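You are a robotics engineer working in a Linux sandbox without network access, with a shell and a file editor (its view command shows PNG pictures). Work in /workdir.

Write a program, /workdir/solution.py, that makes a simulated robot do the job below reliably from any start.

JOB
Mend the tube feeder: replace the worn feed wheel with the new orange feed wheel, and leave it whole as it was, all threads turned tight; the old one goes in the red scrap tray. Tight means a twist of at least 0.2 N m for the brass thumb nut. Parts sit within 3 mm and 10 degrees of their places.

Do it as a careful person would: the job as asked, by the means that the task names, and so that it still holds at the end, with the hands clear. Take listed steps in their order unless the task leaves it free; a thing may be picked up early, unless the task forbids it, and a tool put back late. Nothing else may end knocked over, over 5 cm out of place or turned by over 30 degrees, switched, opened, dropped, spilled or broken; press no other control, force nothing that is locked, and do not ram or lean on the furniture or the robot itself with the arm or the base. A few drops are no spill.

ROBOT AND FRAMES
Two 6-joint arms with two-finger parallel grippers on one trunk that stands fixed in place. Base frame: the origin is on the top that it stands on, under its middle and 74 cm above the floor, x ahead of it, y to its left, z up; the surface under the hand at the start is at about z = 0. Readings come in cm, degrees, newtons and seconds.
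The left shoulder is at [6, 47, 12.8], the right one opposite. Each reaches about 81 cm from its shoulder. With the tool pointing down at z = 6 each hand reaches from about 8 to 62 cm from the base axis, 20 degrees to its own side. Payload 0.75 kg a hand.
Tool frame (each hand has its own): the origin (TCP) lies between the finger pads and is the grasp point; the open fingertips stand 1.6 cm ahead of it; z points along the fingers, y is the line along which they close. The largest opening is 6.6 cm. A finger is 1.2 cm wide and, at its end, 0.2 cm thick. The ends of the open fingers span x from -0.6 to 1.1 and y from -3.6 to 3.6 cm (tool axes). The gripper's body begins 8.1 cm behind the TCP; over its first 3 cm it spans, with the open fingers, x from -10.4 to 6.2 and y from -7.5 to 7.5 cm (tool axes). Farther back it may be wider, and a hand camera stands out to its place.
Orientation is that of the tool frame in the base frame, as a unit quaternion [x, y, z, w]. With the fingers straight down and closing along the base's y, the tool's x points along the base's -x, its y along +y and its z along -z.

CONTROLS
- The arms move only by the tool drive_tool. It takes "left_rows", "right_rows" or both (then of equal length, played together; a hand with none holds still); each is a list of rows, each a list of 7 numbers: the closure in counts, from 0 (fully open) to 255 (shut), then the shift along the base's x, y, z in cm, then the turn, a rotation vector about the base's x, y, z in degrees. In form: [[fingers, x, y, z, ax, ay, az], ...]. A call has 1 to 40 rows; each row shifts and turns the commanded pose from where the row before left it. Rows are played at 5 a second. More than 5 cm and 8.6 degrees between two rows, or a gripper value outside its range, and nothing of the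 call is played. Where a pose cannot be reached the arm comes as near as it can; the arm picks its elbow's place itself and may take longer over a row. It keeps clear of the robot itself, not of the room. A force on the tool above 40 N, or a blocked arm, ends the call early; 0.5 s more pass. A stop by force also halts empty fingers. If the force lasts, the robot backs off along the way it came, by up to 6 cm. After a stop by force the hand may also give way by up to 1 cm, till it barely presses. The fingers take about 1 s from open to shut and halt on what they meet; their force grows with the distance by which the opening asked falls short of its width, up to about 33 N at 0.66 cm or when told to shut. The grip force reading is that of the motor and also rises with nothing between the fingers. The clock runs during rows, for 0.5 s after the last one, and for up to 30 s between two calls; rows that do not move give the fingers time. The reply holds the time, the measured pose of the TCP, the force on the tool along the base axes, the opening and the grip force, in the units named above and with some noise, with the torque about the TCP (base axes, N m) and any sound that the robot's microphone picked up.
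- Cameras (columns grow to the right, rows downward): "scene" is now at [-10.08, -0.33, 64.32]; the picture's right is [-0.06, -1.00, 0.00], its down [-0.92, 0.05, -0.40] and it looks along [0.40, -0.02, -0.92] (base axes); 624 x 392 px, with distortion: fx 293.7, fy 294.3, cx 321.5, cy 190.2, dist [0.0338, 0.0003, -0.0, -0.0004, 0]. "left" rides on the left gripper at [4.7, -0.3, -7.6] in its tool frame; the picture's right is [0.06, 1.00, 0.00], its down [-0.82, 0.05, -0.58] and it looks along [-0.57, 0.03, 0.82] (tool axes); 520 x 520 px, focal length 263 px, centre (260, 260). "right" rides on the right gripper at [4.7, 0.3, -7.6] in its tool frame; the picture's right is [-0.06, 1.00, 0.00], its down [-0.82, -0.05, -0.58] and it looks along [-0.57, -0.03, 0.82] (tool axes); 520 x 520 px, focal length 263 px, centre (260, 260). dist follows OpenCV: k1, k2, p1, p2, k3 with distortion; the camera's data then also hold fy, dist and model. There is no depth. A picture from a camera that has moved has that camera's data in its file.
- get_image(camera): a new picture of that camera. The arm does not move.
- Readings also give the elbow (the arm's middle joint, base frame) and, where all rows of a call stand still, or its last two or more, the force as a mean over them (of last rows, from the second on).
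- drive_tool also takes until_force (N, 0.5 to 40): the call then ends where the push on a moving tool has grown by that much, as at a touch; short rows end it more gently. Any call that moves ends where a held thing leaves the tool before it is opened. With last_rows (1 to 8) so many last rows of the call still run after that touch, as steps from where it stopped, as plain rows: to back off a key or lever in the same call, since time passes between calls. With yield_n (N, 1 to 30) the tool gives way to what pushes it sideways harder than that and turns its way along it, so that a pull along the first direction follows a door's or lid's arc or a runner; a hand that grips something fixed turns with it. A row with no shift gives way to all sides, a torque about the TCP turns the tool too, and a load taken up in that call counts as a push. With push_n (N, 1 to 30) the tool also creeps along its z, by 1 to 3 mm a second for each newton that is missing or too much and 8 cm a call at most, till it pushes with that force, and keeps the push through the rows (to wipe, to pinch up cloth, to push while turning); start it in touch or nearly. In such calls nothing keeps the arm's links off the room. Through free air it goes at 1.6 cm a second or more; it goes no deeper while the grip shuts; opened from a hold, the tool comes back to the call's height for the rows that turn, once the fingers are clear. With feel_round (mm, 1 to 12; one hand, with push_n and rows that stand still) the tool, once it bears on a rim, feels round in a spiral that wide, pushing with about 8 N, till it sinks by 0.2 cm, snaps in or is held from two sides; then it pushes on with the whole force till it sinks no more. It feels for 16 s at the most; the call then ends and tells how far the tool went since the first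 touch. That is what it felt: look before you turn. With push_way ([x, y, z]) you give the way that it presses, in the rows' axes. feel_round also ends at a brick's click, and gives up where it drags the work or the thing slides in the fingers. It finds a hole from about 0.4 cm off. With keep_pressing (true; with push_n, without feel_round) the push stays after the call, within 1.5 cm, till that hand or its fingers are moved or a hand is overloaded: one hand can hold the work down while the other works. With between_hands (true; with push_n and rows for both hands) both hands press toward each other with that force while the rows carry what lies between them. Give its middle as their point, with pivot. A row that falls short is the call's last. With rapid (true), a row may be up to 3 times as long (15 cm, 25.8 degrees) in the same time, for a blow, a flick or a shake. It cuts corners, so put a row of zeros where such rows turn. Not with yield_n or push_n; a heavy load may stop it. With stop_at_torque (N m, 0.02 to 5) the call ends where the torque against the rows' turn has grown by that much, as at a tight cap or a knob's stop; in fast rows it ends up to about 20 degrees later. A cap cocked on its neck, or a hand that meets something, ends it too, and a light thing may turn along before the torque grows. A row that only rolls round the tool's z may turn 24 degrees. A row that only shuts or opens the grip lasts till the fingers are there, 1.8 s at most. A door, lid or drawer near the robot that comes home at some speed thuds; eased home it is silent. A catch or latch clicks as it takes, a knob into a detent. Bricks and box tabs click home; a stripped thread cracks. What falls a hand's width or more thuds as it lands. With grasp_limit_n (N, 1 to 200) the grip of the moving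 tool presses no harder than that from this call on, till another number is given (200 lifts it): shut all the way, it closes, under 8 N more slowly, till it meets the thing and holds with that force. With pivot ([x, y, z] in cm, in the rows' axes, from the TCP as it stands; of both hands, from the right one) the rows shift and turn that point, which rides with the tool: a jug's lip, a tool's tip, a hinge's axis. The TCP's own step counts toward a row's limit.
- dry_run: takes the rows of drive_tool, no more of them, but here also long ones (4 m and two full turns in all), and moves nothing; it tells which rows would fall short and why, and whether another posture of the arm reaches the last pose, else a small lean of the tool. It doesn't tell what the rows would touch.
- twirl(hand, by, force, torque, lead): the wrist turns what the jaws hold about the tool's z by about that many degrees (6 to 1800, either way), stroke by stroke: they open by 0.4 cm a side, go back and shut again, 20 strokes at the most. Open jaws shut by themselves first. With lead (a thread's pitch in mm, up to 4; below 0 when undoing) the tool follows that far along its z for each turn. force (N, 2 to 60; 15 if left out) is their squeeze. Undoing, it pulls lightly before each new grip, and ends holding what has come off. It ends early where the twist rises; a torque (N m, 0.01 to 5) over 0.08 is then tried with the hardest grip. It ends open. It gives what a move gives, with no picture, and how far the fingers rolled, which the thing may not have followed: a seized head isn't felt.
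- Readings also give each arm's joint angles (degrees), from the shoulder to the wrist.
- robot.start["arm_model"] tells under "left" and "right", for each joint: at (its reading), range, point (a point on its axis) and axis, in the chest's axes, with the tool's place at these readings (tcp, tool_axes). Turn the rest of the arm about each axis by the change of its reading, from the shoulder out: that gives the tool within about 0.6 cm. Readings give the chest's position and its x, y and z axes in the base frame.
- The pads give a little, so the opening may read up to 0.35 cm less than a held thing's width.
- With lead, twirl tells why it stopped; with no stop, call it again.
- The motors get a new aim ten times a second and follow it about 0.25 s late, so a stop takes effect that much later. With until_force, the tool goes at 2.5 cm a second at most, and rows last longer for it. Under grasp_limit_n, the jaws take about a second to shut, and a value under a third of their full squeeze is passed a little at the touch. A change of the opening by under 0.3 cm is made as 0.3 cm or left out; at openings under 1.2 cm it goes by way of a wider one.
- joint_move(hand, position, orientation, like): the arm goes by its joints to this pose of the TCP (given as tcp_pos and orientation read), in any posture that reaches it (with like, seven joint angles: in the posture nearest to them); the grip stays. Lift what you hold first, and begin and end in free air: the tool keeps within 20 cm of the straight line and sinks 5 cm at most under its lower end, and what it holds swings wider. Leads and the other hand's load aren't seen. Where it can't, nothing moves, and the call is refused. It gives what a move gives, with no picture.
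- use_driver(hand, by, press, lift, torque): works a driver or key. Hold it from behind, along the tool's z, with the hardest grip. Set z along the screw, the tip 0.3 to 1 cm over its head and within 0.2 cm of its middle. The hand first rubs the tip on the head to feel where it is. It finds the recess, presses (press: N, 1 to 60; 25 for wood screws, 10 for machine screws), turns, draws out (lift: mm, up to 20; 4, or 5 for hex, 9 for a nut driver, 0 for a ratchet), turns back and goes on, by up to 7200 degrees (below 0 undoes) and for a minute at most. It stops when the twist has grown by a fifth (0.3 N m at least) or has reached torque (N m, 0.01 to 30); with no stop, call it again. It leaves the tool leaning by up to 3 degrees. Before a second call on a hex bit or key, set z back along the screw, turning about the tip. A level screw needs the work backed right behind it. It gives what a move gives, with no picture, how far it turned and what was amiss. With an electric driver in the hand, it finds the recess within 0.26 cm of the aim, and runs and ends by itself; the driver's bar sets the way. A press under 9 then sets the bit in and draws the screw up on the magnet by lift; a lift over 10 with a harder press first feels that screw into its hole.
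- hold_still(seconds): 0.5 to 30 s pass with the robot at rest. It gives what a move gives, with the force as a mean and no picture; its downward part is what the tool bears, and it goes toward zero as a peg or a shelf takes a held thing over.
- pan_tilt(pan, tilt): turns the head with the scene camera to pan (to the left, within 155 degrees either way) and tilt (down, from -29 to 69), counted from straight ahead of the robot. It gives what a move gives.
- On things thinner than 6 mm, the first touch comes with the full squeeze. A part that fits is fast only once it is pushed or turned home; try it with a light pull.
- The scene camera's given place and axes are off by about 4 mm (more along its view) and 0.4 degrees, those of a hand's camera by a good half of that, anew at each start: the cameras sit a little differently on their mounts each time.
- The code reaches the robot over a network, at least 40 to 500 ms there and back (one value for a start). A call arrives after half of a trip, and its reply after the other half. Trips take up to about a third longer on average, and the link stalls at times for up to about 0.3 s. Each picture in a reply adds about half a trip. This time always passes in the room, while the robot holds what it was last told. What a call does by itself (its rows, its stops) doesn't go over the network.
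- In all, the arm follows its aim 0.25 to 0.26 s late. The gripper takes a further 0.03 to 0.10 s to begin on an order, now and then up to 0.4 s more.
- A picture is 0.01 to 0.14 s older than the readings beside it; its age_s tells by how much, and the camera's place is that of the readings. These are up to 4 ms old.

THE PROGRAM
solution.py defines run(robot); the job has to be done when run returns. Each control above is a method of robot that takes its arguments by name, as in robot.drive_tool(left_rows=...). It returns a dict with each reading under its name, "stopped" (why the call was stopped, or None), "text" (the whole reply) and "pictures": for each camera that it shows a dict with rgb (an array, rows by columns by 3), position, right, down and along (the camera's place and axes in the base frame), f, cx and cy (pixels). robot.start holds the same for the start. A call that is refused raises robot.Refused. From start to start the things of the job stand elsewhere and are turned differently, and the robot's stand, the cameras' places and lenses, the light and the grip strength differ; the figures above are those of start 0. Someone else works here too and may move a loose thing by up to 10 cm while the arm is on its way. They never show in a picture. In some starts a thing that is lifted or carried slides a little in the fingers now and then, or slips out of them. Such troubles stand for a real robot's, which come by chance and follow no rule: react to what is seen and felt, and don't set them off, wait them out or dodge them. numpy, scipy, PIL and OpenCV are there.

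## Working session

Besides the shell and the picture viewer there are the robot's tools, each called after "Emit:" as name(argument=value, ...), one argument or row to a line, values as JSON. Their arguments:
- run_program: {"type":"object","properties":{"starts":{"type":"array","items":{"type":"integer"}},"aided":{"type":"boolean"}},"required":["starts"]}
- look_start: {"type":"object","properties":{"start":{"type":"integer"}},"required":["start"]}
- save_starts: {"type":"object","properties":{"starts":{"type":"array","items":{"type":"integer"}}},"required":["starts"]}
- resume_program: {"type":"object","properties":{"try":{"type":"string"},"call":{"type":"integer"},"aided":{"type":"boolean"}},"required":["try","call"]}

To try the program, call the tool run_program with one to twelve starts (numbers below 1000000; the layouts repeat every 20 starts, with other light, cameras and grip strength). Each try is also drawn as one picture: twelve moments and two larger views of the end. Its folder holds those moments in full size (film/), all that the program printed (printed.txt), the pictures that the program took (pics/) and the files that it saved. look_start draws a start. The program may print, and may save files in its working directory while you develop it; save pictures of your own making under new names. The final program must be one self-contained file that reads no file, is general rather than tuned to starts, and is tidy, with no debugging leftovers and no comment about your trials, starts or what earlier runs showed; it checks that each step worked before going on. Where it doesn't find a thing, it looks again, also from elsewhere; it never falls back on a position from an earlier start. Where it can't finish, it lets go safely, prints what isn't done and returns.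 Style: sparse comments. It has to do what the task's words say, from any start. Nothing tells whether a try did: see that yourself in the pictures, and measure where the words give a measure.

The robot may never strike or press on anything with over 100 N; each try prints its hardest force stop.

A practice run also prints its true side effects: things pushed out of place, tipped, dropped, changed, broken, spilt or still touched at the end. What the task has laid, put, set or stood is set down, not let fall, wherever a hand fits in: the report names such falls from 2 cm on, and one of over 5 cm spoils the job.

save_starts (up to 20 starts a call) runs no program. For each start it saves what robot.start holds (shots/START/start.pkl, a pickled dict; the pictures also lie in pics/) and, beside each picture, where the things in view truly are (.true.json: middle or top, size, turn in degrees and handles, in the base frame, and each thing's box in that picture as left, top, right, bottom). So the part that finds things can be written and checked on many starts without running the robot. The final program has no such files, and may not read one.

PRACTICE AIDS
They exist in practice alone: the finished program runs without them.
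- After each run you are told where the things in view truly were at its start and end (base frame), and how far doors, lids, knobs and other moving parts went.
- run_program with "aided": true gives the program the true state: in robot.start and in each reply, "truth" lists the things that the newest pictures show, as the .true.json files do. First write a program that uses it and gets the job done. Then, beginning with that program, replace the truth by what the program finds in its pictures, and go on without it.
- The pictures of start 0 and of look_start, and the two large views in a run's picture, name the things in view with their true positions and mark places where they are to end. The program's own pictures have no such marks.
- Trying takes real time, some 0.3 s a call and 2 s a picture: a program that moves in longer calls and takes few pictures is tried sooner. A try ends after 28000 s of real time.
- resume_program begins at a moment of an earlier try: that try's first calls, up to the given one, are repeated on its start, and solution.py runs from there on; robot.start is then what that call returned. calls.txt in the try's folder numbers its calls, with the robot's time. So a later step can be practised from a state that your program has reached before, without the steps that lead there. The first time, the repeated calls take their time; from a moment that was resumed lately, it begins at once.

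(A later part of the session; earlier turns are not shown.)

```bash
cd /workdir && cat src/60_bench.py src/65_plan.py
```

```text
# ---------------------------------------------------------------- what is where

def entry(part):
    """How far over its home the part meets its pin."""
    return part.shape.pin + part.shape.half[2] - part.home[2]


class Bench:
    """Keeps the places of the feeder, its parts and the things round it."""

    def __init__(self, robot):
        self.robot = robot
        self.arms = [Arm(robot, side) for side in ("left", "right")]
        self.feeder = self.good = self.leaflet = self.view = None
        self.head = pose()
        self.tray = Part("scrap tray", TRAY, where="unseen")
        self.parts, self.bad_spots = [], []

    def home(self, part):
        return self.feeder @ pose(part.home)

    def lying(self, *without):
        return [part for part in self.parts + [self.tray]
                if part not in without and part.where not in ("hand", "lost") and part.place is not None]

    def fixtures(self):
        blocks = robot_blocks(self.arms) + feeder_blocks(self.feeder, self.good)
        if self.leaflet is not None:
            blocks.append(Block(self.leaflet @ pose(9.5 * X), (9.7, 22), 0, 26.7, 0.506))
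        return blocks

    def blocks(self, *without):
        return self.fixtures() + [block for part in self.lying(*without) for block in part.blocks()]

    def hulls(self, *without, floor=0.0):
        """All that stands higher than a floor, as it would hide things there."""
        parts = [part for part in self.lying(*without) if part.where != "unseen"]
        hulls = [block.hull for block in self.fixtures() + (self.tray.blocks() if self.tray in parts else [])]
        hulls += [part.hull for part in parts if part is not self.tray]
        return [np.maximum(hull, (-np.inf, -np.inf, floor)) for hull in hulls if hull[:, 2].max() > floor + 0.1]

    def feeder_model(self, eye):
        return feeder_edges(eye, self.good, [p for p in self.parts if p.where in ("feeder", "pin")])

    def scene(self):
        pic = Picture(self.robot.get_image(camera="scene")["pictures"]["scene"])
        return View(pic, pic.given @ self.head)

    def find_feeder(self):
        view = self.scene()
        found, slack = view.scan(FEEDER, grid((5, 45), (-25, 25), 0.7)), (1.5, 1.5, 0.6, 0.5, 0.5, 5)
        fits = [view.fit(lambda eye: feeder_edges(eye, good, whole_feeder(good)), spun(level(T, 0), yaw), slack, MIDDLE)
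                for T, yaw, good in product(found, (0, 180), (-SHAFT, SHAFT))]
        if not fits or best_of(fits).share < 0.6:
            return False
        seen = best_of(fits).pose
        self.feeder = level(seen, 0)
        view.cam = self.feeder @ inv(seen) @ view.cam
        self.head = inv(view.pic.given) @ view.cam
        near = np.sign(apply(inv(self.feeder), view.cam[:3, 3])[0])
        rim = np.array([(near * 2.2 * np.cos(a), 2.2 * np.sin(a), z)
                        for a in np.linspace(-0.6, 0.6, 5) for z in (6.2, 6.7, 7.2)])
        redness = view.tones[0] + view.tones[2]
        orange = [view.sample(redness, apply(self.feeder, rim + y * Y))[0].mean() for y in (-SHAFT, SHAFT)]
        self.good = (-SHAFT, SHAFT)[int(np.argmax(orange))]
        say("feeder", round(best_of(fits).share, 2), self.feeder[:3, 3], round(yaw_of(self.feeder), 1), np.array(orange), self.good)
        self.parts = whole_feeder(self.good)
        for part in self.parts:
            part.place = self.home(part)
        self.parts.append(Part("new wheel", WHEEL, self.parts[-1].home, "unseen"))
        return True

    def take_stock(self):
        """Find the leaflet and the things that stand on the table in a scene picture."""
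        view = self.view = self.scene()
        view.hide(block.hull for block in robot_blocks(self.arms) + feeder_blocks(self.feeder, self.good))
        fit = None if self.leaflet is None else view.fit(leaflet_edges, self.leaflet, (0.5, 0.5, 0.2, 0.5, 0.5, 1))
        if fit is None or fit.share < 0.5:
            found = view.leaflet()
            self.leaflet = self.leaflet if found is None else found
            say("leaflet", fit and round(fit.share, 2), found is not None and (found[:3, 3], round(yaw_of(found))))
        things = [part for part in [self.tray] + self.parts if part.where in ("table", "unseen")]
        for part in things:
            part.where = "unseen"
        for radius in (1.5, 12, 100):
            for part in things:
                if part.where == "unseen" and radius >= part.shape.radii[0]:
                    view.hide(self.hulls())
                    fit = view.find(part.shape, around(places_for(part.shape), part.place, radius), part.place)
                    if fit:
                        say("stock", part.name, radius, fit.pose[:3, 3], round(yaw_of(fit.pose)))
                        part.place, part.where = part.shape.stood(fit.pose, 0), "table"
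        say("stock unseen", [p.name for p in things if p.where == "unseen"])
        view.hide(self.hulls())

    def look(self, arm, wide=False):
        """A picture from the hand: finds the held part in the fingers, and the hand's own pose from the feeder."""
        pic = arm.picture()
        if arm.part:
            self.find_held(arm, pic)
            mask_out(pic, inv(arm.mount) @ arm.part.held, arm.part.shape.hull, 3)
        guess = inv(arm.tool @ arm.mount) @ self.feeder
        starts = [guess] + (search_edges(pic, guess, self.feeder_model) if wide else [])
        fit = best_of(fit_edges(pic, T, self.feeder_model, centre=MIDDLE) for T in starts)
        seen = self.feeder @ inv(arm.mount @ fit.pose)
        gap = gap_between(arm.tool, seen)
        likely = wide or norm(gap[:3]) < 1 and norm(gap[3:]) < 3
        sure = likely and fit.count > 40 and fit.share > (0.6 if fit.count < 120 else 0.5)
        say("look", arm.side, sure, round(fit.share, 2), int(fit.count), gap, "at", seen[:3, 3] - self.feeder[:3, 3], round(arm.yaw), TRUTH())
        if sure:
            R = self.feeder[:3, :3]
            lever = np.cross(R.T, seen[:3, 3] - (self.feeder @ MIDDLE)[:3, 3]).T
            G = np.block([[R, np.radians(lever)], [0 * R, R]])
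            arm.learn(seen, 2 * G @ fit.doubt @ G.T + np.diag(np.square([0.035, 0.035, 0.035, 0.18, 0.18, 0.13])))
        return View(pic, arm.tool @ arm.mount), sure

    def track(self, arm):
        for wide in (False, True):
            view, sure = self.look(arm, wide)
            if sure:
                return view
        raise Trouble(f"the {arm.side} camera doesn't show the feeder clearly")

    def find_held(self, arm, pic):
        part = arm.part
        if not arm.grips(part.span):
            raise Slipped(f"the {part.name} isn't between the fingers")

        def fit_from(held):
            return part.shape.fit(pic, inv(arm.mount) @ held, (6, 4, 2.5, 1.5, 1, 0.7), (0.4, 0.4, 0.4, 4, 4, 8))

        fit = fit_from(part.held)
        if fit.share < (0.7 if part.shape is BRIDGE else 0.5):
            slides = [pose((x, 0, z)) @ pose(part.held[:3, 3], turn(tip * Y) @ part.held[:3, :3])
                      for x, z, tip in ((0.6, 0, 0), (-0.6, 0, 0), (0, 0.6, 0), (0, -0.6, 0), (0, 0, 12), (0, 0, -12))]
            slides += [part.held @ pose(y * Y) for y in np.arange(-part.shape.half[1], part.shape.half[1], 0.5)]
            fit = best_of([fit] + [fit_from(held) for held in slides])
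        held = arm.mount @ fit.pose
        say("held", part.name, round(fit.share, 2), int(fit.count), held[:3, 3], "change", gap_between(part.held, held), arm.width)
        if fit.share > 0.3:
            part.held = held

    def note(self, part, T, floor):
        """Take down where a loose part was seen."""
        part.place, part.floor = part.shape.plain(T, T if part.place is None else part.place), floor
        upright_on_table = floor == 0 and tilt_of(part.place) < 1
        part.where = "tray" if part.shape is WORN and floor == TRAY_FLOOR else "table" if upright_on_table else "astray"
        say("note", part.name, part.where, floor, part.place[:3, 3], round(yaw_of(part.place)), round(tilt_of(part.place)))

    def spot(self, arm, part):
        """Find a part, or the tray, with the hand's camera."""
        if part.where in ("feeder", "pin"):
            fit = self.track(arm).locate(part.shape, part.place, (0.2, 0.2, 0.3, 1, 1, 3), 0.2)
            say("spot", part.name, round(fit.share, 2), int(fit.count), gap_between(self.home(part), fit.pose))
            if part.where == "pin" and fit.share > 0.35:
                part.place = level(fit.pose)
            return
        view = self.look(arm)[0]
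        eye = view.cam[:3, 3]
        for radius in part.shape.radii:
            depth = norm(part.place[:3, 3] - eye) + part.shape.half[1] + part.shape.radius + radius
            view.hide(hull for hull in self.hulls(part, floor=part.floor) if norm(hull - eye, axis=1).min() < depth)
            places = around(self.floors(part.shape)[part.floor], part.place, radius)
            fit = view.find(part.shape, places, part.place) if part.where == "table" else None
            if part is not self.tray and (fit is None or fit.share < 0.65):
                fit = view.find_fallen(part.shape, places, part.floor, part.place) or fit
                fit = self.refit(view, part, fit.pose if fit else part.place, part.floor) or fit
            if fit:
                return self.note(part, fit.pose, part.floor)
        part.where = "unseen" if part.where == "table" else "lost"
        raise Trouble(f"the {part.name} isn't where it was seen")

    def refit(self, view, part, T, floor):
        """Fit a loose part round a pose, hiding only what may stand between it and the eye."""
        ways = np.c_[turn(np.arange(0, 360, 15)[:, None] * Z)[:, 0].T, Z]
        sight = np.minimum(T[:3, 3] @ ways, view.cam[:3, 3] @ ways)
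        view.hide(hull for hull in self.hulls(part, floor=floor) if (sight < (hull @ ways).max(0)).all())
        return view.find_fallen(part.shape, around(self.floors(part.shape)[floor], T, 2), floor, T)

    def floors(self, shape):
        """For each level on which a thing may have come to rest, the places on it."""
        tops = [] if shape is TRAY else [(self.feeder, 4.2, 9.7, DECK)]
        if tops and self.tray.place is not None:
            tops.append((level(self.tray.place, 0), 4.6, 5.6, TRAY_FLOOR))
        if shape is NUT:
            tops.append((self.feeder, 4.5, 11.8, PLATE))
            if any(part.shape is BRIDGE and part.where == "feeder" for part in self.parts):
                tops.append((self.feeder, 1.4, 9.5, 10.3))
        floors = {z: apply(T, places_for(shape, z, ((-x, x), (-y, y)))) for T, x, y, z in tops}
        return {0.0: places_for(shape, area=WHOLE_BENCH), **floors}

    def sightings(self, view, part, middle=None):
        """Where a picture may show a lost part, as (merit, pose, floor), the best first; on its pin it has no floor."""
        shape, found = part.shape, []
        for floor, places in self.floors(shape).items():
            view.hide(self.hulls(part, floor=floor))
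            places = around(places, middle, 16)
            fit = view.find(shape, places) if part is self.tray else view.find_fallen(shape, places, floor)
            if fit:
                found.append((view.merit(shape, fit) * ramp(view.shown(shape, fit), 0.1, 0.6), fit.pose, floor))
        view.hide([])
        for height in np.linspace(0, entry(part), 5) if part.handled else ():
            fit = view.locate(shape, raised(self.home(part), height), (0.15, 0.15, 0.4, 2, 2, 3), 0.3)
            say("  on pin", round(height, 1), round(view.merit(shape, fit), 2), int(fit.count), gap_between(self.home(part), fit.pose))
            if view.merit(shape, fit) > 0.42 and apart(fit.pose, self.home(part)) < 0.35:
                found.append((view.merit(shape, fit) + 0.1, fit.pose, None))
        found = [(merit - 0.08 * sum(apart(T, S) < 2 for S in part.doubts), T, floor) for merit, T, floor in found]
        say("sightings", [(round(m, 2), floor) for m, T, floor in found])
        return sorted((sighting for sighting in found if sighting[0] > 0.42), key=lambda sighting: -sighting[0])

    def sight(self, view, part, point):
        """Look for a lost part in a picture that the hand took of a point."""
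        for _, T, floor in self.sightings(view, part, pose(point)):
            if floor is None:
                part.place, part.where = level(T), "pin"
            else:
                fit = None if part is self.tray else self.refit(view, part, T, floor)
                self.note(part, fit.pose if fit else T, floor)
            return True
        return False


# ---------------------------------------------------------------- choosing grasps, spots and ways

def headroom(part, where):
    return entry(part) + 1.0 if where in ("feeder", "pin") else 4.5


def opening(shape, held):
    return round(shape.span(held) + 1.5, 1)


@lru_cache
def grasps(shape):
    """Ways to hold a part, as its pose in the tool's axes; those under one key come to the same thing.

    The neat ones serve at the feeder, the others only to right a part or get it out of a corner.
    """
    def held(p, yaw, lean):
        return pose(p, (turn(yaw * Z) @ turn(lean) @ DOWN).T)

    ahead, leans = (0, (0,)) if shape is NUT else (0.25, (0, -10, 10, 20))
    yaws, ways = (90, 270) if shape is BRIDGE else range(0, 360, 10), {}
    for lean in leans:
        for yaw in yaws:
            key = "neat", lean, yaw % {WHEEL: 60, BRIDGE: 360}.get(shape, 1)
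            ways.setdefault(key, []).append(held((ahead, 0, shape.hold + 0.01 * abs(lean)), yaw, -lean * Y))
    if shape is BRIDGE:
        for lean in range(-40, 41, 20):
            for along in (-5.5, -3, 0, 3, 5.5):
                ways["odd", lean, along] = [held((0.4, 0, 1.5), yaw, lean * Y) @ pose(along * Y) for yaw in yaws]
    else:
        for lean in [a * Y for a in range(-180, 180, 10)] + [90 * X, -90 * X]:
            ways["odd", *lean] = [held((0.4, 0, 1.0), yaw, lean) for yaw in yaws]
    return ways


def hooks(part, way):
    """Poses for the shut fingertips to push a part that way, from behind its top or else on it, as (effort, pose)."""
    top, side = part.hull[:, 2].max() - 0.6, np.cross(Z, way)
    yaws = np.arange(0, 360, 30) + np.degrees(np.arctan2(way[1], way[0]))
    lengthwise, alongs = part.place[:3, 1] @ way, [0]
    if part.shape is BRIDGE:
        alongs = [0, -6.5, 6.5] if abs(lengthwise) < 0.35 else [-8.5 * lengthwise] if abs(lengthwise) > 0.95 else []
    for along in alongs:
        middle = level(part.place @ pose(along * Y), top)[:3, 3]
        rim = part.hull[part.hull[:, 2] > top] - middle
        behind = (-rim[abs(rim @ side) < 1.5] @ way).max(initial=0) + 0.45
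        for (effort, back), yaw, lean in product(((0, behind), (20, 0)), yaws, (0, 15, 30, 45)):
            tips = pose(middle - back * way, turn(lean * side) @ turn(yaw * Z) @ DOWN)
            yield effort + lean / 10 + abs(along) / 2, tips @ pose((-0.4, 0, -1.6))


def resting(shape, held):
    """The best posture in which a held part can be set on the table, as (new grips till it is upright, pose)."""
    R = DOWN @ held[:3, :3]
    axis = np.cross(Z, R[:, 2]) + 1e-6 * Y
    for short in (0, 10):
        for tilt, grips in shape.rests.items():
            by = tilt - tilt_of(R)
            T = pose(R=turn((by - np.clip(by, -short, short)) * axis / norm(axis)) @ R)
            T = shape.stood(pose(R=turn(-yaw_of(T) * Z)) @ T, 0)
            if abs(by) < 65 and clears(T @ inv(held), opening(shape, held), 0, -0.5):
                return grips, T
    return np.inf, None


def low_ways(arm, start, goal):
    """Ways for a load: they stay at the lower end's height till close by the higher end."""
    low, high = sorted((start, goal), key=lambda T: T[2, 3])
    span = (low - high)[:3, 3]
    for out in np.arange(2, apart(low, high) + 2, 2.0) if span[2] < -3 else ():
        for more, lift in product((0, 1, 2, 3), (0, 1.5)):
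            top, foot = arm.within(raised(high, more)), raised(low, lift)
            x, y = high[:2, 3] + span[:2] * min(out / apart(low, high), 1)
            way = [top, *(pose((x, y, T[2, 3]), high[:3, :3]) for T in (top, foot)), foot]
            yield way if high is start else way[::-1]


def high_ways(arm, start, goal):
    """Ways up, across and down, the lowest first; then sloping ones, and those that turn the hand in the open."""
    low, high = sorted((start[2, 3], goal[2, 3]))
    heights = [high + more for more in (0, 1, 2, 3, 5, 7, 9, 11, 14, 18) if high + more < 31 or not more]
    for hub in (None, (20, 22 * arm.sign), (14, 16 * arm.sign), (26, 32 * arm.sign)):
        for z in [*heights, *np.arange(high - 3, low, -3)]:
            up, over = (arm.aloft(T, max(z, T[2, 3])) for T in (start, goal))
            yield [up, *(pose((*hub, up[2, 3]), T[:3, :3]) for T in (up, over) if hub), over]


class Planner(Bench):
    RELAY = 25

    def effort(self, arm, part, place, held, where, blocks):
        """How awkward it is to hold the part so in that place; infinite where it can't be done."""
        tool = place @ inv(held)
        stretch = arm.stretch(raised(tool, headroom(part, where)))
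        twist = abs(arm.heading(tool) - arm.bearing(tool[:3, 3]))
        if stretch > arm.REACH or twist > 150:
            return np.inf
        points = apply(tool, hand_points(opening(part.shape, held)))
        room = clearance(points, [block for block in blocks if block.top > points[:, 2].min() - 0.15])
        if room < 0.3:
            return np.inf
        if part.shape is NUT and where in ("feeder", "pin"):
            twist += 2 * abs(wrap(yaw_of(tool) - yaw_of(self.feeder), 180))
        return 3 * max(2 - room, 0) ** 2 + (max(stretch - 52, 0) / 4) ** 2 + (twist / 100) ** 2 + lean_of(tool) / 8

    def placings(self, arm, part, held, place, where, blocks):
        """The turns in which the part may be put in that place, as (effort, its pose), the best first."""
        step = part.shape.period if where == "feeder" or part.shape is BRIDGE else 0
        options = []
        for yaw in range(0, 360, step or 15):
            T = moved(place, np.r_[0, 0, 0, yaw * Z])
            end_for_end = 4 if part.shape is BRIDGE and where == "feeder" and yaw else 0
            options.append((self.effort(arm, part, T, held, where, blocks) + end_for_end, T))
        return sorted((option for option in options if option[0] < np.inf), key=lambda option: option[0])

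    def destination(self, part, where):
        if where == "tray":
            return level(self.tray.place, TRAY_FLOOR + part.shape.half[2]), where, self.blocks(part, self.tray)
        return self.home(part), where, self.blocks(part)

    def onward(self, part, where):
        """For each arm and kind of grasp, the effort of getting the part where it belongs."""
        efforts, goal = {}, where != "table" and self.destination(part, where)
        for key, (held, *_) in grasps(part.shape).items():
            grips, T = resting(part.shape, held)
            relay = self.RELAY * (grips + bool(goal))
            if key[0] == "odd" and T is not None:
                relay += 4 + lean_of(T @ inv(held)) / 8 + 2 * abs(held[0, 3] - 0.4)
            for arm in self.arms:
                placings = goal and key[0] == "neat" and self.placings(arm, part, held, *goal)
                efforts[arm, key] = min(placings[0][0], relay) if placings else relay
        return {way: effort for way, effort in efforts.items() if effort < np.inf}

    def picks(self, part, place, where, onward, blocks):
        """The ways to take the part from that place, as (effort, arm, held), the best first."""
        shape, foot, options = part.shape, part.shape.foot(place), []
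        for (arm, key), more in onward.items():
            for held in grasps(shape)[key] if key[0] == "neat" or where not in ("feeder", "pin") else ():
                if place[2, :3] @ held[2, :3] < -0.55 and clears(place @ inv(held), opening(shape, held), foot, 0.1):
                    options.append((self.effort(arm, part, place, held, where, blocks) + more, arm, held))
        return sorted((option for option in options if option[0] < np.inf), key=lambda option: option[0])

    def reaches(self, arm, tool):
        return arm.can(*(arm.aloft(T, max(T[2, 3], 17)) for T in (arm.tool, tool)), tool)

    def choose_grasp(self, part, where):
        options = self.picks(part, part.place, part.where, self.onward(part, where), self.blocks(part))
        options = [(effort + 5 * sum(alike(part.place @ inv(held), T, 25) for T in part.missed), arm, held)
                   for effort, arm, held in options]
        for _, arm, held in sorted(options, key=lambda option: option[0])[:60]:
            if self.reaches(arm, part.place @ inv(held)):
                say("grasp", part.name, arm.side, round(_, 1), "yaw", round(arm.heading(part.place @ inv(held))), "lean", round(lean_of(held)), "tool lean", round(lean_of(part.place @ inv(held))))
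                return arm, held
        raise Cornered(f"no hand gets at the {part.name}")

    def ways_out(self, part, blocks):
        """Shifts along its floor that get a part more room, the best of each direction, as (room gained, shift)."""
        floor, ways = self.floors(part.shape)[part.floor], {}
        for yaw, length in product(range(0, 360, 15), (2, 4.5, part.shape.half[1])):
            shift = pose(spun(self.feeder, yaw)[:3, 0] * length)
            rooms = clearance((part.hull + np.linspace(0, shift[:3, 3], 9)[:, None])[:, :, None], blocks)
            gain = (np.minimum(rooms[-1], 4) - np.minimum(rooms[0], 4)).mean() - length / 20
            if rooms.min() > rooms[0].min() - 0.1 and len(around(floor, shift @ part.place, 0.5)):
                ways[yaw] = max(ways.get(yaw, (0, None)), (gain, shift), key=lambda way: way[0])
        return [way for way in ways.values() if way[0] > 0.2]

    def choose_rake(self, part):
        """An arm, the pose in which its shut fingertips hook a cornered part, and the shift that frees it."""
        blocks, options = [block for block in self.blocks(part) if block.top > part.floor + 0.1], []
        for gain, shift in self.ways_out(part, blocks):
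            for effort, tool in hooks(part, shift[:3, 3] / norm(shift[:3, 3])):
                points = apply(tool, hand_points(0))
                room = clearance(np.vstack([points + p for p in (0, 1.5 * Z, 4.5 * Z, shift[:3, 3])]), blocks)
                effort += 10 * max(0.8 - room, 0) - 4 * gain + 4 * sum(alike(tool, T, 35) for T in part.missed)
                for arm in self.arms if room > 0.1 and clears(tool, 0, part.floor, 0) else ():
                    twist = abs(arm.heading(tool) - arm.bearing(tool[:3, 3]))
                    if twist < 150 and arm.stretch(raised(tool, 4.5)) < arm.REACH:
                        options.append((effort + (twist / 100) ** 2, arm, tool, shift))
        for _, arm, tool, shift in sorted(options, key=lambda option: option[0])[:60]:
            if self.reaches(arm, tool) and self.reaches(arm, shift @ tool):
                say("rake", arm.side, round(_, 1), "yaw", round(arm.heading(tool)), "lean", round(lean_of(tool)), "back", round(apart(tool @ pose((0.4, 0, 1.6)), part.place), 1), shift[:3, 3], "from", apply(inv(self.feeder), part.place[:3, 3]))
                return arm, tool, shift
        raise Trouble(f"no hand gets at the {part.name}")

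    def choose_placing(self, arm, part, where):
        for _, T in self.placings(arm, part, part.held, *self.destination(part, where))[:6]:
            if self.reaches(arm, raised(T, headroom(part, where)) @ inv(part.held)):
                return T
        return None

    def bare_spots(self, part, blocks):
        """Poses on the open table, as (how cramped it is, pose)."""
        shape, spots = part.shape, []
        places = grid((2, 46), (-40, 40.1), 2.0)
        for yaw in range(0, 180, 15) if shape is BRIDGE else (0,):
            rim, near, far = (places[:, None] + outline(shape.half, shape.radius + r, 0, 1.5) @ turn(yaw * Z).T
                              for r in (0, 1.5, 6))
            room = clearance(rim, blocks + self.bad_spots)
            bare = np.minimum(self.view.mean("table", rim, least=0.9), self.view.mean("table", near, least=0.6))
            cramped = 0.6 * np.maximum(5.5 - room, 0) + 100 * np.maximum(0.98 - bare, 0)
            cramped += 0.3 * np.maximum(10 - clearance(rim, robot_blocks(self.arms)), 0)
            good = (room > 2) & (bare > 0.85) & (self.view.mean("table", far, 1.0) > 0.75)
            spots += [(c, pose(p, turn(yaw * Z))) for c, p in zip(cramped[good], places[good])]
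        return spots

    def choose_spot(self, arm, part, then):
        """Where to lay the held part, so that a hand can take it on to where it is wanted then."""
        blocks = self.blocks(part) + [Block(self.feeder, (1.4, 9.5), 0, 12.3)]
        grips, posture = resting(part.shape, part.held)
        if posture is None:
            raise Trouble(f"the {part.name} can't be set down as it is held")
        onward = self.onward(part, "table" if grips else then)
        users = {arm, min(onward, key=onward.get)[0]} if then != "table" and not grips else {arm}
        limit = self.RELAY * grips or min(onward.values()) + 3
        onward = {way: effort for way, effort in onward.items() if effort < limit}
        spots = []
        for effort, T in self.bare_spots(part, blocks):
            spans = [norm(T[:2, 3] - user.chain.shoulder[:2]) for user in users]
            effort += apart(T, arm.tool) / 8 + sum((max(span - 50, 28 - span, 0) / 4) ** 2 for span in spans)
            spots.append((effort, T @ posture))
        options = []
        for effort, T in sorted(spots, key=lambda spot: spot[0])[:150]:
            for more, S in self.placings(arm, part, part.held, T, "table", blocks)[:6 if grips else 2]:
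                if not grips and then == "table":
                    options.append((effort + more, S))
                elif picks := self.picks(part, part.shape.plain(S, S), "table", onward, blocks):
                    options.append((effort + more + picks[0][0], S))
            if sum(option[0] < self.RELAY * (1 + grips) for option in options) >= 24:
                break
        for _, T in sorted(options, key=lambda option: option[0]):
            if self.reaches(arm, T @ inv(part.held)):
                say("lay spot", part.name, round(_, 1), T[:3, 3], "tilt", round(tilt_of(T)), "yaw", round(arm.heading(T @ inv(part.held))), "lean", round(lean_of(T @ inv(part.held))))
                return T
        raise Trouble(f"there is no room on the table for the {part.name}")

    def choose_view(self, point):
        """An arm and a pose from which its camera has a free sight of a point."""
        blocks, options = self.blocks(), []
        for arm, yaw, height in product(self.arms, range(0, 360, 30), (9, 13, 17)):
            tool = arm.within(upright(point + height * Z, yaw) @ pose(0.4 * height * X))
            eye = (tool @ arm.mount)[:3, 3]
            ray = apply(inv(tool @ arm.mount), point)
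            twist = abs(arm.heading(tool) - arm.bearing(tool[:3, 3]))
            if twist < 150 and ray[2] > 0.85 * norm(ray) and clearance(apply(tool, hand_points(6.6)), blocks) > 2:
                hidden_by = max(1 - clearance(np.linspace(point + 2 * Z, eye, 20), blocks), 0)
                options.append((norm(ray) + 6 * hidden_by + (twist / 80) ** 2 + arm.stretch(tool) / 10, arm, tool))
        for _, arm, tool in sorted(options, key=lambda option: option[0])[:12]:
            if self.reaches(arm, tool):
                return arm, tool
        raise Trouble("no hand gets there to look")

    def travel(self, arm, goal):
        """Go to goal along the first way that is clear of everything; out of a corner, first back the way it came."""
        points, blocks, start = hand_points(round(arm.width, 1)), self.blocks(), arm.tool
        if arm.part:
            points = np.vstack([points, apply(arm.part.held, arm.part.shape.hull)])

        def room(A, B):
            return clearance(np.vstack([apply(T, points) for T in [A] + arm.between(A, B, 1.5)]), blocks)

        least = [min(room(T, T), 1.5) - 0.15 for T in (start, goal)]
        for way in chain(low_ways(arm, start, goal) if arm.part else (), high_ways(arm, start, goal)):
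            if (all(room(T, T) > 1.5 for T in way) and all(room(A, B) > 1.5 for A, B in zip(way, way[1:]))
                    and room(start, way[0]) > least[0] and room(way[-1], goal) > least[1] and arm.can(*way, goal)):
                say("travel", arm.side, goal[:3, 3], round(arm.heading(goal)), "via", *[T[:3, 3].round(1) for T in way])
                arm.way_in = [start, *way]
                return arm.glide(*way, goal)
        if arm.way_in and not arm.part and apart(start, arm.way_in[-1]) < 8:
            way, arm.way_in = arm.way_in[::-1], None
            arm.glide(*way[:-1])
            return self.travel(arm, goal)
        raise Trouble(f"the {arm.side} arm finds no clear way")

    def park(self, *arms):
        for arm in arms:
            if norm(gap_between(arm.tool, arm.rest)[:3]) > 3:
                self.travel(arm, arm.rest)
```

```bash
cd /workdir && cat src/70_job.py src/90_run.py
```

```text
# ---------------------------------------------------------------- the job

PITCH, STROKE, NUT_GAP = 0.125, 150, 4.0
NUDGES = [(0, 0), (0, 0), (0.15, 0), (-0.15, 0), (0, 0.15), (0, -0.15)]


def askew(part):
    """Whether the part sits too badly in the fingers to be fitted."""
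    if part.shape is NUT:
        return norm(part.held[:2, 3]) > 0.28 or lean_of(part.held) > 6
    return norm(part.held[:2, 3]) > 2 or lean_of(part.held) > 28


class Job(Planner):
    def get_ready(self):
        for arm in self.arms:
            arm.glide(raised(arm.rest, max(arm.tool[2, 3] - arm.rest[2, 3], 1)), arm.rest)
        for pan, tilt in ((0, 63), (0, 52), (25, 60), (-25, 60)):
            self.robot.pan_tilt(pan=pan, tilt=tilt)
            if self.find_feeder():
                break
        else:
            raise Trouble("the feeder isn't to be seen")
        self.take_stock()
        for arm in self.arms:
            self.gauge(arm)
            self.park(arm)

    def gauge(self, arm):
        """Learn from the feeder how the arm's readings are off."""
        sure = 0
        for y, z, yaw in ((5, 19, 0), (4, 17, -50), (7, 21, 20), (2, 18, -90), (5, 23, 0)):
            try:
                if arm.mount is None:
                    arm.picture()
                self.travel(arm, arm.within(upright(self.feeder[:3, 3] + (0, y * arm.sign, z), yaw * arm.sign)))
                sure += self.look(arm, wide=True)[1]
            except Trouble:
                say("gauge trouble")
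                arm.glide(pose(-3 * X) @ spun(arm.rest, yaw + 40))
            if sure == 2:
                return
        raise Trouble(f"the {arm.side} camera doesn't show the feeder clearly")

    def mend(self):
        self.get_ready()
        *upper, worn, new = self.parts
        off = [(part, "table") for part in upper] + [(worn, "tray")]
        on = [(part, "feeder") for part in [new] + upper[::-1]]
        for part, where in off + on:
            try:
                self.bring(part, where)
            except Hopeless as trouble:
                if part.where != "lost" or part.shape not in (NUT, WORN):
                    raise
                print(f"Going on without the {part.name}: {trouble}.")
                self.get_clear()
        self.park(*self.arms)

    def bring(self, part, where):
        troubles, troubled = 0, False
        for _ in range(24):
            if part.where == where or troubles > 12:
                break
            say("==== bring", part.name, part.where, "->", where, CLOCK())
            try:
                if troubled:
                    self.back_off()
                self.next_move(part, where)
                troubled = False
            except Hopeless:
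                raise
            except (Trouble, self.robot.Refused) as trouble:
                print(f"Trying the {part.name} again: {trouble}.")
                say("TROUBLE", trouble, TRUTH())
                troubles, troubled = troubles + 1, True
                if part.where == "astray":
                    part.where = "lost"
                    part.doubts.append(part.place)
        if part.where != where:
            raise Hopeless(f"the {part.name} didn't get to its place")

    def next_move(self, part, where):
        self.park(*self.arms)
        self.take_stock()
        for arm in self.arms:
            if arm.part:
                return self.lay(arm, arm.part, where if arm.part is part else "table")
        for thing in [self.tray] * (where == "tray") + [part]:
            if thing.where in ("unseen", "lost"):
                self.search(thing)
        try:
            if part.where != where:
                self.put(self.fetch(part, where), part, where)
        except Cornered:
            if part.where not in ("table", "astray"):
                raise
            self.make_room(part)

    def back_off(self):
        """Get the hands clear after a step that failed."""
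        for arm in self.arms:
            part = arm.part
            if part and not arm.grips(part.span):
                part.place, part.where, arm.part = level(arm.tool @ part.held), "lost", None
            elif part:
                over = gap_between(self.home(part), arm.tool @ part.held)
                if norm(over[:2]) < 1.5 and over[2] < entry(part) and lean_of(part.held) < 25:
                    if arm.comes_up():
                        arm.glide(arm.within(raised(arm.tool, entry(part) - over[2] + 0.5)), step=0.5, free=False)
                    else:
                        self.let_go(arm, "pin")
            if not arm.part and arm.grip > 250:
                arm.jaws(min(arm.width + 1.5, 6.6))
            if arm.touches():
                arm.glide(arm.within(raised(arm.tool, 2)), step=0.8, free=False)

    # ------------------------------------------------------------ searching

    def glimpses(self, part):
        """Places where the head sees something of the part's colour."""
        view = self.scene()
        found = [T for _, T, _ in self.sightings(view, part)]
        view.hide(self.hulls(part))
        return [T[:3, 3] for T in found + view.scan(part.shape, self.floors(part.shape)[0])[:1]]

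    def leads(self, part):
        yield from self.glimpses(part)
        if part.place is not None:
            on_feeder = clearance(part.place[None, :3, 3] * (1, 1, 0), feeder_blocks(self.feeder, self.good)) < 0
            yield level(part.place, DECK if on_feeder else 1)[:3, 3]
        yield from apply(self.feeder, [(3, 6, 6), (3, -6, 6), (-3, 6, 6), (-3, -6, 6),
                                       (9, 6, 1), (9, -11, 1), (0, 16, 1), (0, -16, 1)])
        self.park(*self.arms)
        for pan, tilt in ((0, 63), (55, 55), (-55, 55)):
            self.robot.pan_tilt(pan=pan, tilt=tilt)
            points = self.glimpses(part)
            self.robot.pan_tilt(pan=0, tilt=63)
            yield from points
            self.park(*self.arms)
        yield from np.array([(x, y, 1.0) for y in (12, 32, 55, -12, -32, -55) for x in (2, 22, 42)])

    def search(self, part):
        """Go with a hand's camera to wherever the thing may be."""
        visited = []
        for point in self.leads(part):
            if all(norm(point - other) > 2.5 for other in visited):
                visited.append(point)
                say("search", part.name, point, TRUTH())
                try:
                    arm, tool = self.choose_view(point)
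                    self.go_to(arm, tool, 6.6)
                except Trouble:
                    say("no view", traceback.format_exc().split("\n")[-2])
                    continue
                if self.sight(self.look(arm)[0], part, point):
                    return
        raise Hopeless(f"the {part.name} is nowhere to be seen")

    def inspect(self, part):
        arm, tool = self.choose_view(part.place[:3, 3])
        self.go_to(arm, tool, 6.6)
        self.spot(arm, part)
        return part.place

    def go_to(self, arm, tool, width):
        self.park(*(other for other in self.arms if other is not arm))
        arm.jaws(width)
        self.travel(arm, tool)

    # ------------------------------------------------------------ taking

    def fetch(self, part, where):
        for _ in range(4):
            arm, held = self.choose_grasp(part, where)
            height, before = headroom(part, part.where), part.place
            part.missed.append(before @ inv(held))
            self.go_to(arm, raised(part.place, height) @ inv(held), opening(part.shape, held))
            self.spot(arm, part)
            if alike(before, part.place):
                break
            part.missed.pop()
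        else:
            raise Trouble(f"the {part.name} doesn't stay put")
        before = part.place
        for over in (height - 1 if height > 3 else height, 0.5):
            arm.settle(raised(part.place, over) @ inv(held), 0.15, 0.2)
            self.spot(arm, part)
            if not alike(before, part.place, 20):
                raise Trouble(f"the {part.name} isn't as it was seen")
        if part.shape is NUT and part.where in ("feeder", "pin"):
            self.unscrew(arm, part)
        else:
            arm.settle(part.place @ inv(held), 0.08)
            held = inv(arm.tool) @ part.place
            held[1, 3] = 0
            arm.jaws(0)
            if not arm.grips(part.shape.span(held)):
                raise Trouble(f"the fingers missed the {part.name}")
        part.held, part.where, part.handled, arm.part = held, "hand", True, part
        part.missed, part.doubts = [], []
        if part.shape is NUT:
            lifted = arm.within(raised(arm.tool, height - 0.7))
        else:
            lifted = raised(part.place, max(height - part.place[2, 3] + before[2, 3], 1.5)) @ inv(held)
        arm.glide(lifted, step=0.6, free=False)
        self.look(arm)
        return arm

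    def make_room(self, part):
        """Lay aside what lies close by a cornered part, or else draw the part out."""
        for other in self.lying(part, self.tray):
            if other.where in ("table", "astray") and clearance(other.hull, part.blocks()) < 3.5:
                with suppress(Cornered):
                    return self.lay(self.fetch(other, "table"), other, "table")
        self.rake(part)

    def rake(self, part):
        before = self.inspect(part)
        arm, tool, shift = self.choose_rake(part)
        part.missed.append(tool)
        self.go_to(arm, raised(tool, 4.5), 0)
        self.look(arm)
        arm.settle(raised(tool, 1.4), 0.1, 0.2)
        pressed = raised(tool, max(arm.lower(tool, beyond=0, step=0.2, force=5) - 0.4, 0))
        arm.glide(pressed, shift @ pressed, raised(shift @ tool, 4.5), step=0.5, free=False)
        part.place = pose(shift[:3, 3] / 2) @ before
        after = self.inspect(part)
        say("raked", (after - before)[:3, 3], shift[:3, 3], round(tilt_of(before)), round(tilt_of(after)))
        if apart(before, after) < 0.5:
            raise Trouble(f"the {part.name} doesn't come free")

    def unscrew(self, arm, part):
        middle, part.where = arm.bearing(part.place[:3, 3]), "pin"
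        for _ in range(16):
            arm.send(arm.jaw_rows(NUT_GAP) + arm.roll_rows(NUT_GAP, middle - STROKE - arm.yaw))
            arm.settle(upright(part.place[:3, 3] + NUT.hold * Z, arm.yaw), 0.15, 0.2)
            by = middle + STROKE - arm.yaw
            stopped = arm.send(arm.jaw_rows(0) + arm.roll_rows(0, by, PITCH * by / 360))
            say("undo", arm.tool[:3, 3] - self.home(part)[:3, 3], arm.width, arm.twist)
            if stopped or not arm.grips(NUT.width):
                raise Trouble(f"the {part.name} doesn't turn")
            if arm.comes_up():
                return
            part.place = raised(part.place, PITCH * by / 360)
        raise Trouble(f"the {part.name} doesn't come off")

    # ------------------------------------------------------------ putting

    def put(self, arm, part, where):
        place = None if where == "table" or askew(part) else self.choose_placing(arm, part, where)
        if place is None:
            self.lay(arm, part, where)
        elif where == "tray":
            self.scrap(arm, part, place)
        elif part.shape is NUT:
            self.screw_on(arm, part)
        else:
            self.seat(arm, part, place)

    def let_go(self, arm, where):
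        part = arm.part
        arm.relax()
        T = arm.tool @ part.held
        part.place, part.where, arm.part = part.shape.plain(T, T) if where == "astray" else level(T), where, None
        part.floor = TRAY_FLOOR if where == "tray" else 0.0
        arm.jaws(opening(part.shape, part.held))
        arm.glide(arm.within(raised(arm.tool, 3)), step=0.8)

    def set_down(self, arm, part, place, where):
        arm.glide(raised(place, 1.2) @ inv(part.held), step=1.0)
        self.look(arm)
        left = arm.lower(place @ inv(part.held), beyond=1.2, step=0.3, force=5)
        if left > 0.8:
            self.bad_spots.append(Block(place, part.shape.half, 0.5, 1))
            arm.glide(raised(arm.tool, 2.5), step=0.8)
            raise Trouble(f"something is under the {part.name}")
        self.let_go(arm, where)

    def lay(self, arm, part, then):
        place = self.choose_spot(arm, part, then)
        self.travel(arm, raised(place, headroom(part, "table")) @ inv(part.held))
        ground = np.vstack([outline(part.shape.half, part.shape.radius + r, 0, 0.7) for r in (0, 1, 2)])
        bare = self.look(arm)[0].mean("table", apply(level(place, 0), ground), 1.0, 0.15)
        say("bare", bare)
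        if bare < 0.8:
            self.bad_spots.append(Block(place, part.shape.half, 0.5, 1))
            raise Trouble("the spot on the table is no longer free")
        self.set_down(arm, part, place, "table" if tilt_of(part.shape.plain(place, place)) < 15 else "astray")
        self.spot(arm, part)

    def scrap(self, arm, part, place):
        for _ in range(3):
            self.travel(arm, raised(place, headroom(part, "tray")) @ inv(part.held))
            before = self.tray.place
            self.spot(arm, self.tray)
            place = self.choose_placing(arm, part, "tray")
            if place is None:
                break
            if apart(before, self.tray.place) < 1:
                self.set_down(arm, part, place, "tray")
                return self.check_scrap(arm, part)
        raise Trouble("the tray has moved")

    def check_scrap(self, arm, part):
        try:
            brown = self.look(arm)[0].mean("brown", apply(part.place, part.shape.face))
            self.spot(arm, self.tray)
            say("in tray", brown, apart(part.place, self.tray.place))
            if brown < 0.3 or apart(part.place, self.tray.place) > 3.5:
                raise Trouble(f"the {part.name} isn't in the tray")
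        except Trouble:
            part.where = "lost"
            raise

    def hover(self, arm, part, goal):
        """Bring the held part just over its pin; goal gives the tool's pose for a height over its home."""
        arm.settle(goal(entry(part) + 0.8), 0.15, 0.25)
        for _ in range(3):
            self.track(arm)
            if norm(gap_between(arm.tool, goal(entry(part) + 0.3))[:3] * (1, 1, 0.35)) < 0.08:
                return
            arm.settle(goal(entry(part) + 0.3), 0.05, 0.12)

    def seat(self, arm, part, place):
        self.travel(arm, raised(place, headroom(part, "feeder")) @ inv(part.held))
        self.track(arm)
        for nudge in NUDGES:
            def goal(height=0.0, yaw=0.0):
                return pose((*nudge, height)) @ spun(place, yaw) @ inv(part.held)

            self.hover(arm, part, goal)
            left = arm.lower(goal())
            say("seat", part.name, nudge, round(left, 2))
            if part.shape is WHEEL and 0.8 < left < entry(part) - 1:
                for yaw in (8, -8, 16, -16, 24, -24, 32, -32):
                    arm.glide(goal(left - 0.3, yaw), step=0.3, free=False)
                    left = arm.lower(goal(0, yaw))
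                    say("wiggle", yaw, round(left, 2))
                    if left < 0.8:
                        break
            self.track(arm)
            off = gap_between(self.home(part), arm.tool @ part.held)
            say("seated?", off)
            if off[2] < (0.9 if part.shape is WHEEL else 0.35) and norm(off[:2]) < 0.4:
                self.let_go(arm, "pin")
                return self.check_seat(arm, part)
            arm.glide(goal(entry(part) + 0.8), step=0.5, free=False)
        raise Trouble(f"the {part.name} doesn't go onto its pin")

    def check_seat(self, arm, part):
        home = spun(self.home(part), yaw_of(part.place) - yaw_of(self.feeder))
        fit = self.track(arm).locate(part.shape, home, (0.2, 0.2, 0.4, 1, 1, 3), 0.2)
        off = gap_between(home, fit.pose)
        say("check", part.name, round(fit.share, 2), int(fit.count), off)
        if fit.share < 0.25 or norm(off[:2]) > 0.35 or not -0.5 < off[2] < 0.25:
            raise Trouble(f"the {part.name} doesn't sit right")
        part.place, part.where = home, "feeder"

    def screw_on(self, arm, part):
        home = self.home(part)
        middle = arm.bearing(home[:3, 3])
        for k, nudge in enumerate(NUDGES):
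            def goal(height):
                T = upright(home[:3, 3] + (*nudge, height - NUT.half[2]), middle + (90, 140)[k % 2])
                return T @ pose(-apply(part.held, -NUT.half))

            if k == 0:
                self.travel(arm, goal(headroom(part, "feeder")))
                self.track(arm)
            self.hover(arm, part, goal)
            if askew(part):
                raise Trouble(f"the {part.name} has slid in the fingers")
            arm.lower(goal(0.7), beyond=0.9, step=0.2, force=8)
            say("on stud", nudge, round(arm.tool[2, 3] - goal(0.7)[2, 3], 2), arm.push)
            arm.send(arm.roll_rows(0, middle - STROKE - arm.yaw, -0.1))
            say("turned", arm.tool[:3, 3] - home[:3, 3], arm.push, arm.twist)
            if not arm.comes_up():
                break
            arm.glide(arm.within(raised(arm.tool, 1)), step=0.5)
        else:
            raise Trouble(f"the {part.name} doesn't catch its thread")
        part.place, part.where, arm.part = raised(home, 0.65), "pin", None
        for _ in range(16):
            arm.send(arm.jaw_rows(NUT_GAP) + arm.roll_rows(NUT_GAP, middle + STROKE - arm.yaw))
            arm.settle(upright(part.place[:3, 3] + NUT.hold * Z, arm.yaw), 0.15, 0.2)
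            yaw = arm.yaw
            stopped = arm.send(arm.jaw_rows(0) + arm.roll_rows(0, middle - STROKE - yaw, -0.1), stop_at_torque=0.1)
            say("do up", arm.tool[:3, 3] - home[:3, 3], round(yaw - arm.yaw), arm.width, arm.twist)
            if not arm.grips(NUT.width):
                raise Trouble(f"the fingers missed the {part.name}")
            part.place = raised(part.place, max(PITCH * (arm.yaw - yaw) / 360, home[2, 3] - part.place[2, 3]))
            if stopped and self.tighten(arm, part, middle):
                arm.glide(arm.within(raised(arm.tool, 2.5)), step=0.8)
                return self.check_seat(arm, part)
        raise Trouble(f"the {part.name} doesn't get tight")

    def tighten(self, arm, part, middle):
        """Short hard strokes, till the nut stands a twist well over 0.2 N m beyond the wrist's own friction."""
        twists = []
        for stroke in range(12):
            arm.send(arm.jaw_rows(NUT_GAP) + arm.roll_rows(NUT_GAP, middle + 48 - arm.yaw))
            if stroke % 4 == 0:
                self.track(arm)
            arm.settle(upright(self.home(part)[:3, 3] + 1.05 * Z, arm.yaw), 0.1)
            arm.send(arm.roll_rows(NUT_GAP, -8))
            friction = np.clip(arm.twist, 0.03, 0.12)
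            try:
                arm.send(arm.jaw_rows(0) * 2 + arm.roll_rows(0, -8) * 5)
            except Slipped:
                continue
            twists.append(arm.twist - friction)
            if len(twists) == 2 and max(twists) < 0.13 or len(twists) >= 6 and np.mean(twists[-5:]) > 0.25:
                break
        say("tighten", friction, np.array(twists))
        arm.jaws(NUT_GAP)
        return len(twists) >= 6 and np.mean(twists[-5:]) > 0.22

    def get_clear(self):
        """Set down what a hand still holds, and get the hands clear."""
        for attempt in range(4):
            try:
                self.back_off()
                for arm in self.arms:
                    if arm.part and attempt < 2:
                        self.lay(arm, arm.part, "table")
                    elif arm.part:
                        arm.lower(raised(arm.tool, -arm.part.shape.foot(arm.tool @ arm.part.held)), force=5)
                        self.let_go(arm, "astray")
                return self.park(*self.arms)
            except (Trouble, self.robot.Refused):
                continue

    def report(self):
        left = [part for part in self.parts if part.where != ("tray" if part.shape is WORN else "feeder")]
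        for part in left:
            print(f"Not done: the {part.name} is not {'in the tray' if part.shape is WORN else 'fitted'}.")
        print("The feeder is mended." if self.parts and not left else "The job is not done.")


def run(robot):
    robot = REC(robot)
    job = Job(robot)
    try:
        job.mend()
    except Exception as trouble:
        print(f"Stopped: {trouble}.")
        say(traceback.format_exc())
        if job.parts:
            job.get_clear()
    job.report()
```

```bash
cd /workdir && cat dev/b1.py && echo ------- && cat dev/t_bridge.py && echo ------- && cat dev/t_corner.py && echo ------ && cat dev/rep.py && echo ----- && cat dev/rec.py && cat dev/show.py
```

```text
exec(open('/workdir/dev/rep.py').read())
import time
globals()['say']=lambda *a: None
def cases():
    for run,a,b in (('031_start5',81,156),('031_start10',37,76),('031_start11',56,106)):
        get=_L.setdefault(run,load(run))
        for i in range(a,b):
            if get(i)[1] is not None: yield run,i
if __name__=='__main__':
  n=0
  for run,i in cases():
    j,arm,view=rep(run,i); b=j.parts[2]
    t=[t for t in j.truth if t['name']=='bearing bridge']
    if not t: continue
    t=t[0]
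    if n==0: print(t)
    n+=1
    view.hide(j.hulls(b))
    c=np.array(t['centre']); c=c+j.feeder[:3,3]*(1,1,0)-[*[x for x in j.truth if 'worn' in x['name']][0]['centre'][:2],0]+np.array([0,2.3,0]) if any('worn' in x['name'] for x in j.truth) else c
    sc=view.scan(BRIDGE,around(j.floors(BRIDGE)[0.0],pose(c),16),True)
    print(run,i,c.round(1),round(t['yaw']+90),t['tilt'],'|',*['%s/%d'%(T[:2,3].round(1),wrap(yaw_of(T),180)) for T in sc])
-------


import random
RND = random.Random(); PLAN = dict(left=None)
_send = Arm.send
def send(self, rows, free=False, **k):
    part = self.part
    moving = any(abs(v) > 1e-6 for r in rows for v in r[1:4])
    if part is None or part.shape is not BRIDGE or PLAN['left'] is None or not moving or any(r[0] < 250 for r in rows) or not free or len(rows) < 10:
        return _send(self, rows, free, **k)
    n = RND.randrange(1, len(rows)); PLAN['left'] = None
    c = counts(part.span + 0.6)
    _send(self, rows[:n] + [[c, *r[1:]] for r in rows[n:n + 3]] + [[c, 0, 0, 0, 0, 0, 0]] * 2)
    PLAN['at'] = apply(inv(FEED[0].feeder), (self.tool @ part.held)[:3, 3]).round(1)
    say("DROP", PLAN['at'])
    _send(self, self.jaw_rows(0) * 2)
    raise Slipped("test drop")
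Arm.send = send
FEED = []
def mend(self):
    FEED.append(self)
    RND.seed(SEED + int(1000 * self.robot.start['left_tcp_pos'][0] + 100000 * self.robot.start['right_tcp_pos'][1]))
    self.get_ready()
    for part in self.parts[:2]:
        self.bring(part, "table")
    part = self.parts[2]; out = []
    for k in range(N):
        t0 = _R[0].t; first = RND.random() < 0.5; PLAN['at'] = None
        try:
            if first: PLAN['left'] = 1
            self.bring(part, "table")
            if not first: PLAN['left'] = 1
            self.bring(part, "feeder"); ok = True
        except Hopeless as e:
            ok = False; self.get_clear()
        say("SAMPLE", PLAN['at'], "ok" if ok else "FAIL", round(_R[0].t - t0), "s", "" if ok else TRUTH()); out.append("-+"[ok])
        if not ok: break
    self.park(*self.arms); print(*out)
Job.mend = mend; Job.report = lambda self: None
SEED, N = 1, 8
-------


import random
RND = random.Random()
def screw_on(self, arm, part):
    raise Got()
class Got(Hopeless): pass
Job.screw_on = screw_on
def mend(self):
    RND.seed(SEED + int(1000 * self.robot.start['left_tcp_pos'][0] + 100000 * self.robot.start['right_tcp_pos'][1]))
    self.get_ready()
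    nuts = self.parts[:2]; done = 0; out = []
    for part in nuts:
        self.bring(part, "table")
        while done < N:
            try:
                self.back_off()
                if part.where != "hand":
                    try: self.bring(part, "feeder")
                    except Got: pass
                arm = [a for a in self.arms if a.part][0]
                for _ in range(12):
                    p = RND.choice([(RND.uniform(6.0, 7.2), RND.uniform(-9.0, -8.1)), (RND.uniform(6.0, 7.2), RND.uniform(-0.9, 0.2))])
                    opts = [o for z in np.arange(3, 16) for o in self.placings(arm, part, part.held, self.feeder @ pose((*p, z)), "table", self.blocks(part))[:1] if o[0] < 9]
                    try:
                        if opts: self.travel(arm, opts[0][1] @ inv(part.held)); break
                    except Trouble: pass
                else: raise Trouble("no test pose")
                arm.jaws(part.span + 0.6)
                at = apply(inv(self.feeder), (arm.tool @ part.held)[:3, 3]).round(1)
                arm.jaws(0)
            except Trouble as e:
                say("SETUP", e); done += 1
                continue
            done += 1; t0 = _R[0].t
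            say("DROP", at)
            self.back_off()
            try:
                self.bring(part, "feeder"); ok = False
            except Got:
                ok = True
            except Hopeless as e:
                ok = False; self.get_clear()
            say("SAMPLE", at, "ok" if ok else "FAIL", round(_R[0].t - t0), "s", "" if ok else TRUTH()); out.append("-+"[ok])
            if not ok: break
        if done >= N: break
    self.get_clear(); print(*out)
Job.mend = mend; Job.report = lambda self: None
SEED, N = 3, 5
------
# rebuild a Job from a recorded view; rep(run,i) -> (job, arm, view)
exec(open('/workdir/dev/tray1.py').read().split("if __name__")[0])
class Fake:
    class Refused(Exception): pass
    def __init__(s,st): s.start=st
    def dry_run(s,**k): return {'text':'every row is in reach'}
_L={}
def rep(run,i):
    get=_L.setdefault(run,load(run)); pic,v,o=get(i); k=i
    while v is None: k-=1; v=get(k)[1]
    j=Job(Fake(pickle.load(open(f'/workdir/shots/{int(run.split("start")[1])%20}/start.pkl','rb'))))
    j.feeder=v['feeder']; j.good=-SHAFT; j.parts=whole_feeder(j.good); j.parts.append(Part("new wheel",WHEEL,j.parts[-1].home)); j.leaflet=v.get('leaflet'); j.head=v.get('head',pose())
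    for p,(n,w,pl,h) in zip(j.parts+[j.tray],v['parts']): p.where,p.place,p.held,p.handled=w,pl,h,h is not None
    for a in j.arms: a.mount=v['mount']
    arm=[a for a in j.arms if a.side==v['side']][0]
    j.truth=o.get('truth')
    if k!=i: return j,None,View(pic,pic.given@j.head)
    mask_fingers(pic,v['mount'],v['width'])
    return j,arm,View(pic,v['tool']@v['mount'])
-----


import pickle, time, traceback
_R=[None]
class REC:
    def __init__(self, robot):
        self._r=robot; self.start=robot.start; self.Refused=robot.Refused; self.log=[]; self.f=open('log.txt','w'); self.truth=robot.start.get('truth'); _R[0]=self; self.t=0; self.t0=time.time(); self.pics=0
    def __getattr__(self,name):
        fn=getattr(self._r,name)
        def call(**k):
            o=fn(**k); self.log.append((name,k,{a:b for a,b in o.items() if a!='pictures'},{c:{a:b for a,b in p.items() if a!='rgb'} for c,p in o.get('pictures',{}).items()}))
            self.t=o.get('time_s',self.t)
            if name=='get_image': self.truth=o.get('truth'); self.pics+=1
            if o.get('stopped'): say(name,'STOPPED',o['stopped'])
            if name=='drive_tool':
                x=' | '.join(l for l in o['text'].split('\n') if not l.startswith(('left_','right_','chest','head','time_s','truth'))).split('left joints allow')[0].split('right joints allow')[0]
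                if any(w in x for w in ('sound','heard','thud','click','crack','short','reach','slid','slip')): say('TEXT',x[:400])
            return o
        return call
def say(*a):
    r=_R[0]
    with np.printoptions(precision=2,suppress=True,linewidth=250): print(f'[{len(r.log)} p{r.pics-1}]',*a,file=r.f,flush=True)
def TRUTH():
    return ' '.join('%s%s/%s/%s'%({'orange feed wheel':'O','worn feed wheel':'W','bearing bridge':'B','brass thumb nut':'N','black spacer':'S','red scrap tray':'T'}.get(t['name'],'X'),str(t['centre']).replace(' ',''),round(t['yaw']),t['tilt']) for t in _R[0].truth or [] if t['name'] not in ('leaflet','scrap'))
def CLOCK(): return f'robot {_R[0].t:.0f}s real {time.time()-_R[0].t0:.0f}s'
_run=run
_spot=Bench.look
def _look(self,arm,wide=False):
    out=_spot(self,arm,wide); _R[0].__dict__.setdefault('views',{})[_R[0].pics-1]=dict(side=arm.side,mount=arm.mount,tool=arm.tool,width=arm.width,feeder=self.feeder,leaflet=self.leaflet,head=self.head,held=arm.part and arm.part.name,parts=[(p.name,p.where,p.place,p.held) for p in self.parts+[self.tray]])
    return out
Bench.look=_look
def run(robot):
    try: _run(robot)
    except Exception: say(traceback.format_exc()); print(traceback.format_exc())
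    finally:
        say('END',CLOCK()); pickle.dump((_R[0].log,_R[0].__dict__.get('views')),open('log.pkl','wb'))
import sys,glob,cv2,numpy as np
run=sys.argv[1]; sel=sys.argv[2]; cols=int(sys.argv[3]) if len(sys.argv)>3 else 3
crop=eval(sys.argv[4]) if len(sys.argv)>4 else (0,520,0,520,1)
fs=[f for f in sorted(glob.glob(f'/workdir/runs/{run}/pics/*.png'),key=lambda f:int(f.split('/')[-1].split('_')[0])) if not f.split('/')[-1].startswith('000')]
print(len(fs)); idx=eval(sel); ims=[]
for i in idx:
    im=cv2.imread(fs[i])
    if 'scene' in fs[i]: im=cv2.resize(im[:,116:508],(520,520))
    else: im=im[::-1,::-1]
    im=im[crop[0]:crop[1],crop[2]:crop[3]]; im=cv2.resize((255*(im/255.)**.8).astype(np.uint8),None,fx=crop[4],fy=crop[4],interpolation=cv2.INTER_CUBIC if crop[4]>1 else cv2.INTER_AREA)
    cv2.putText(im,f'{i}:'+fs[i].split('/')[-1][:-4],(4,16),0,.5,(0,255,255)); ims.append(im)
while len(ims)%cols: ims.append(0*ims[0])
cv2.imwrite('/workdir/view/a.png',np.vstack([np.hstack(ims[i:i+cols]) for i in range(0,len(ims),cols)]))
```

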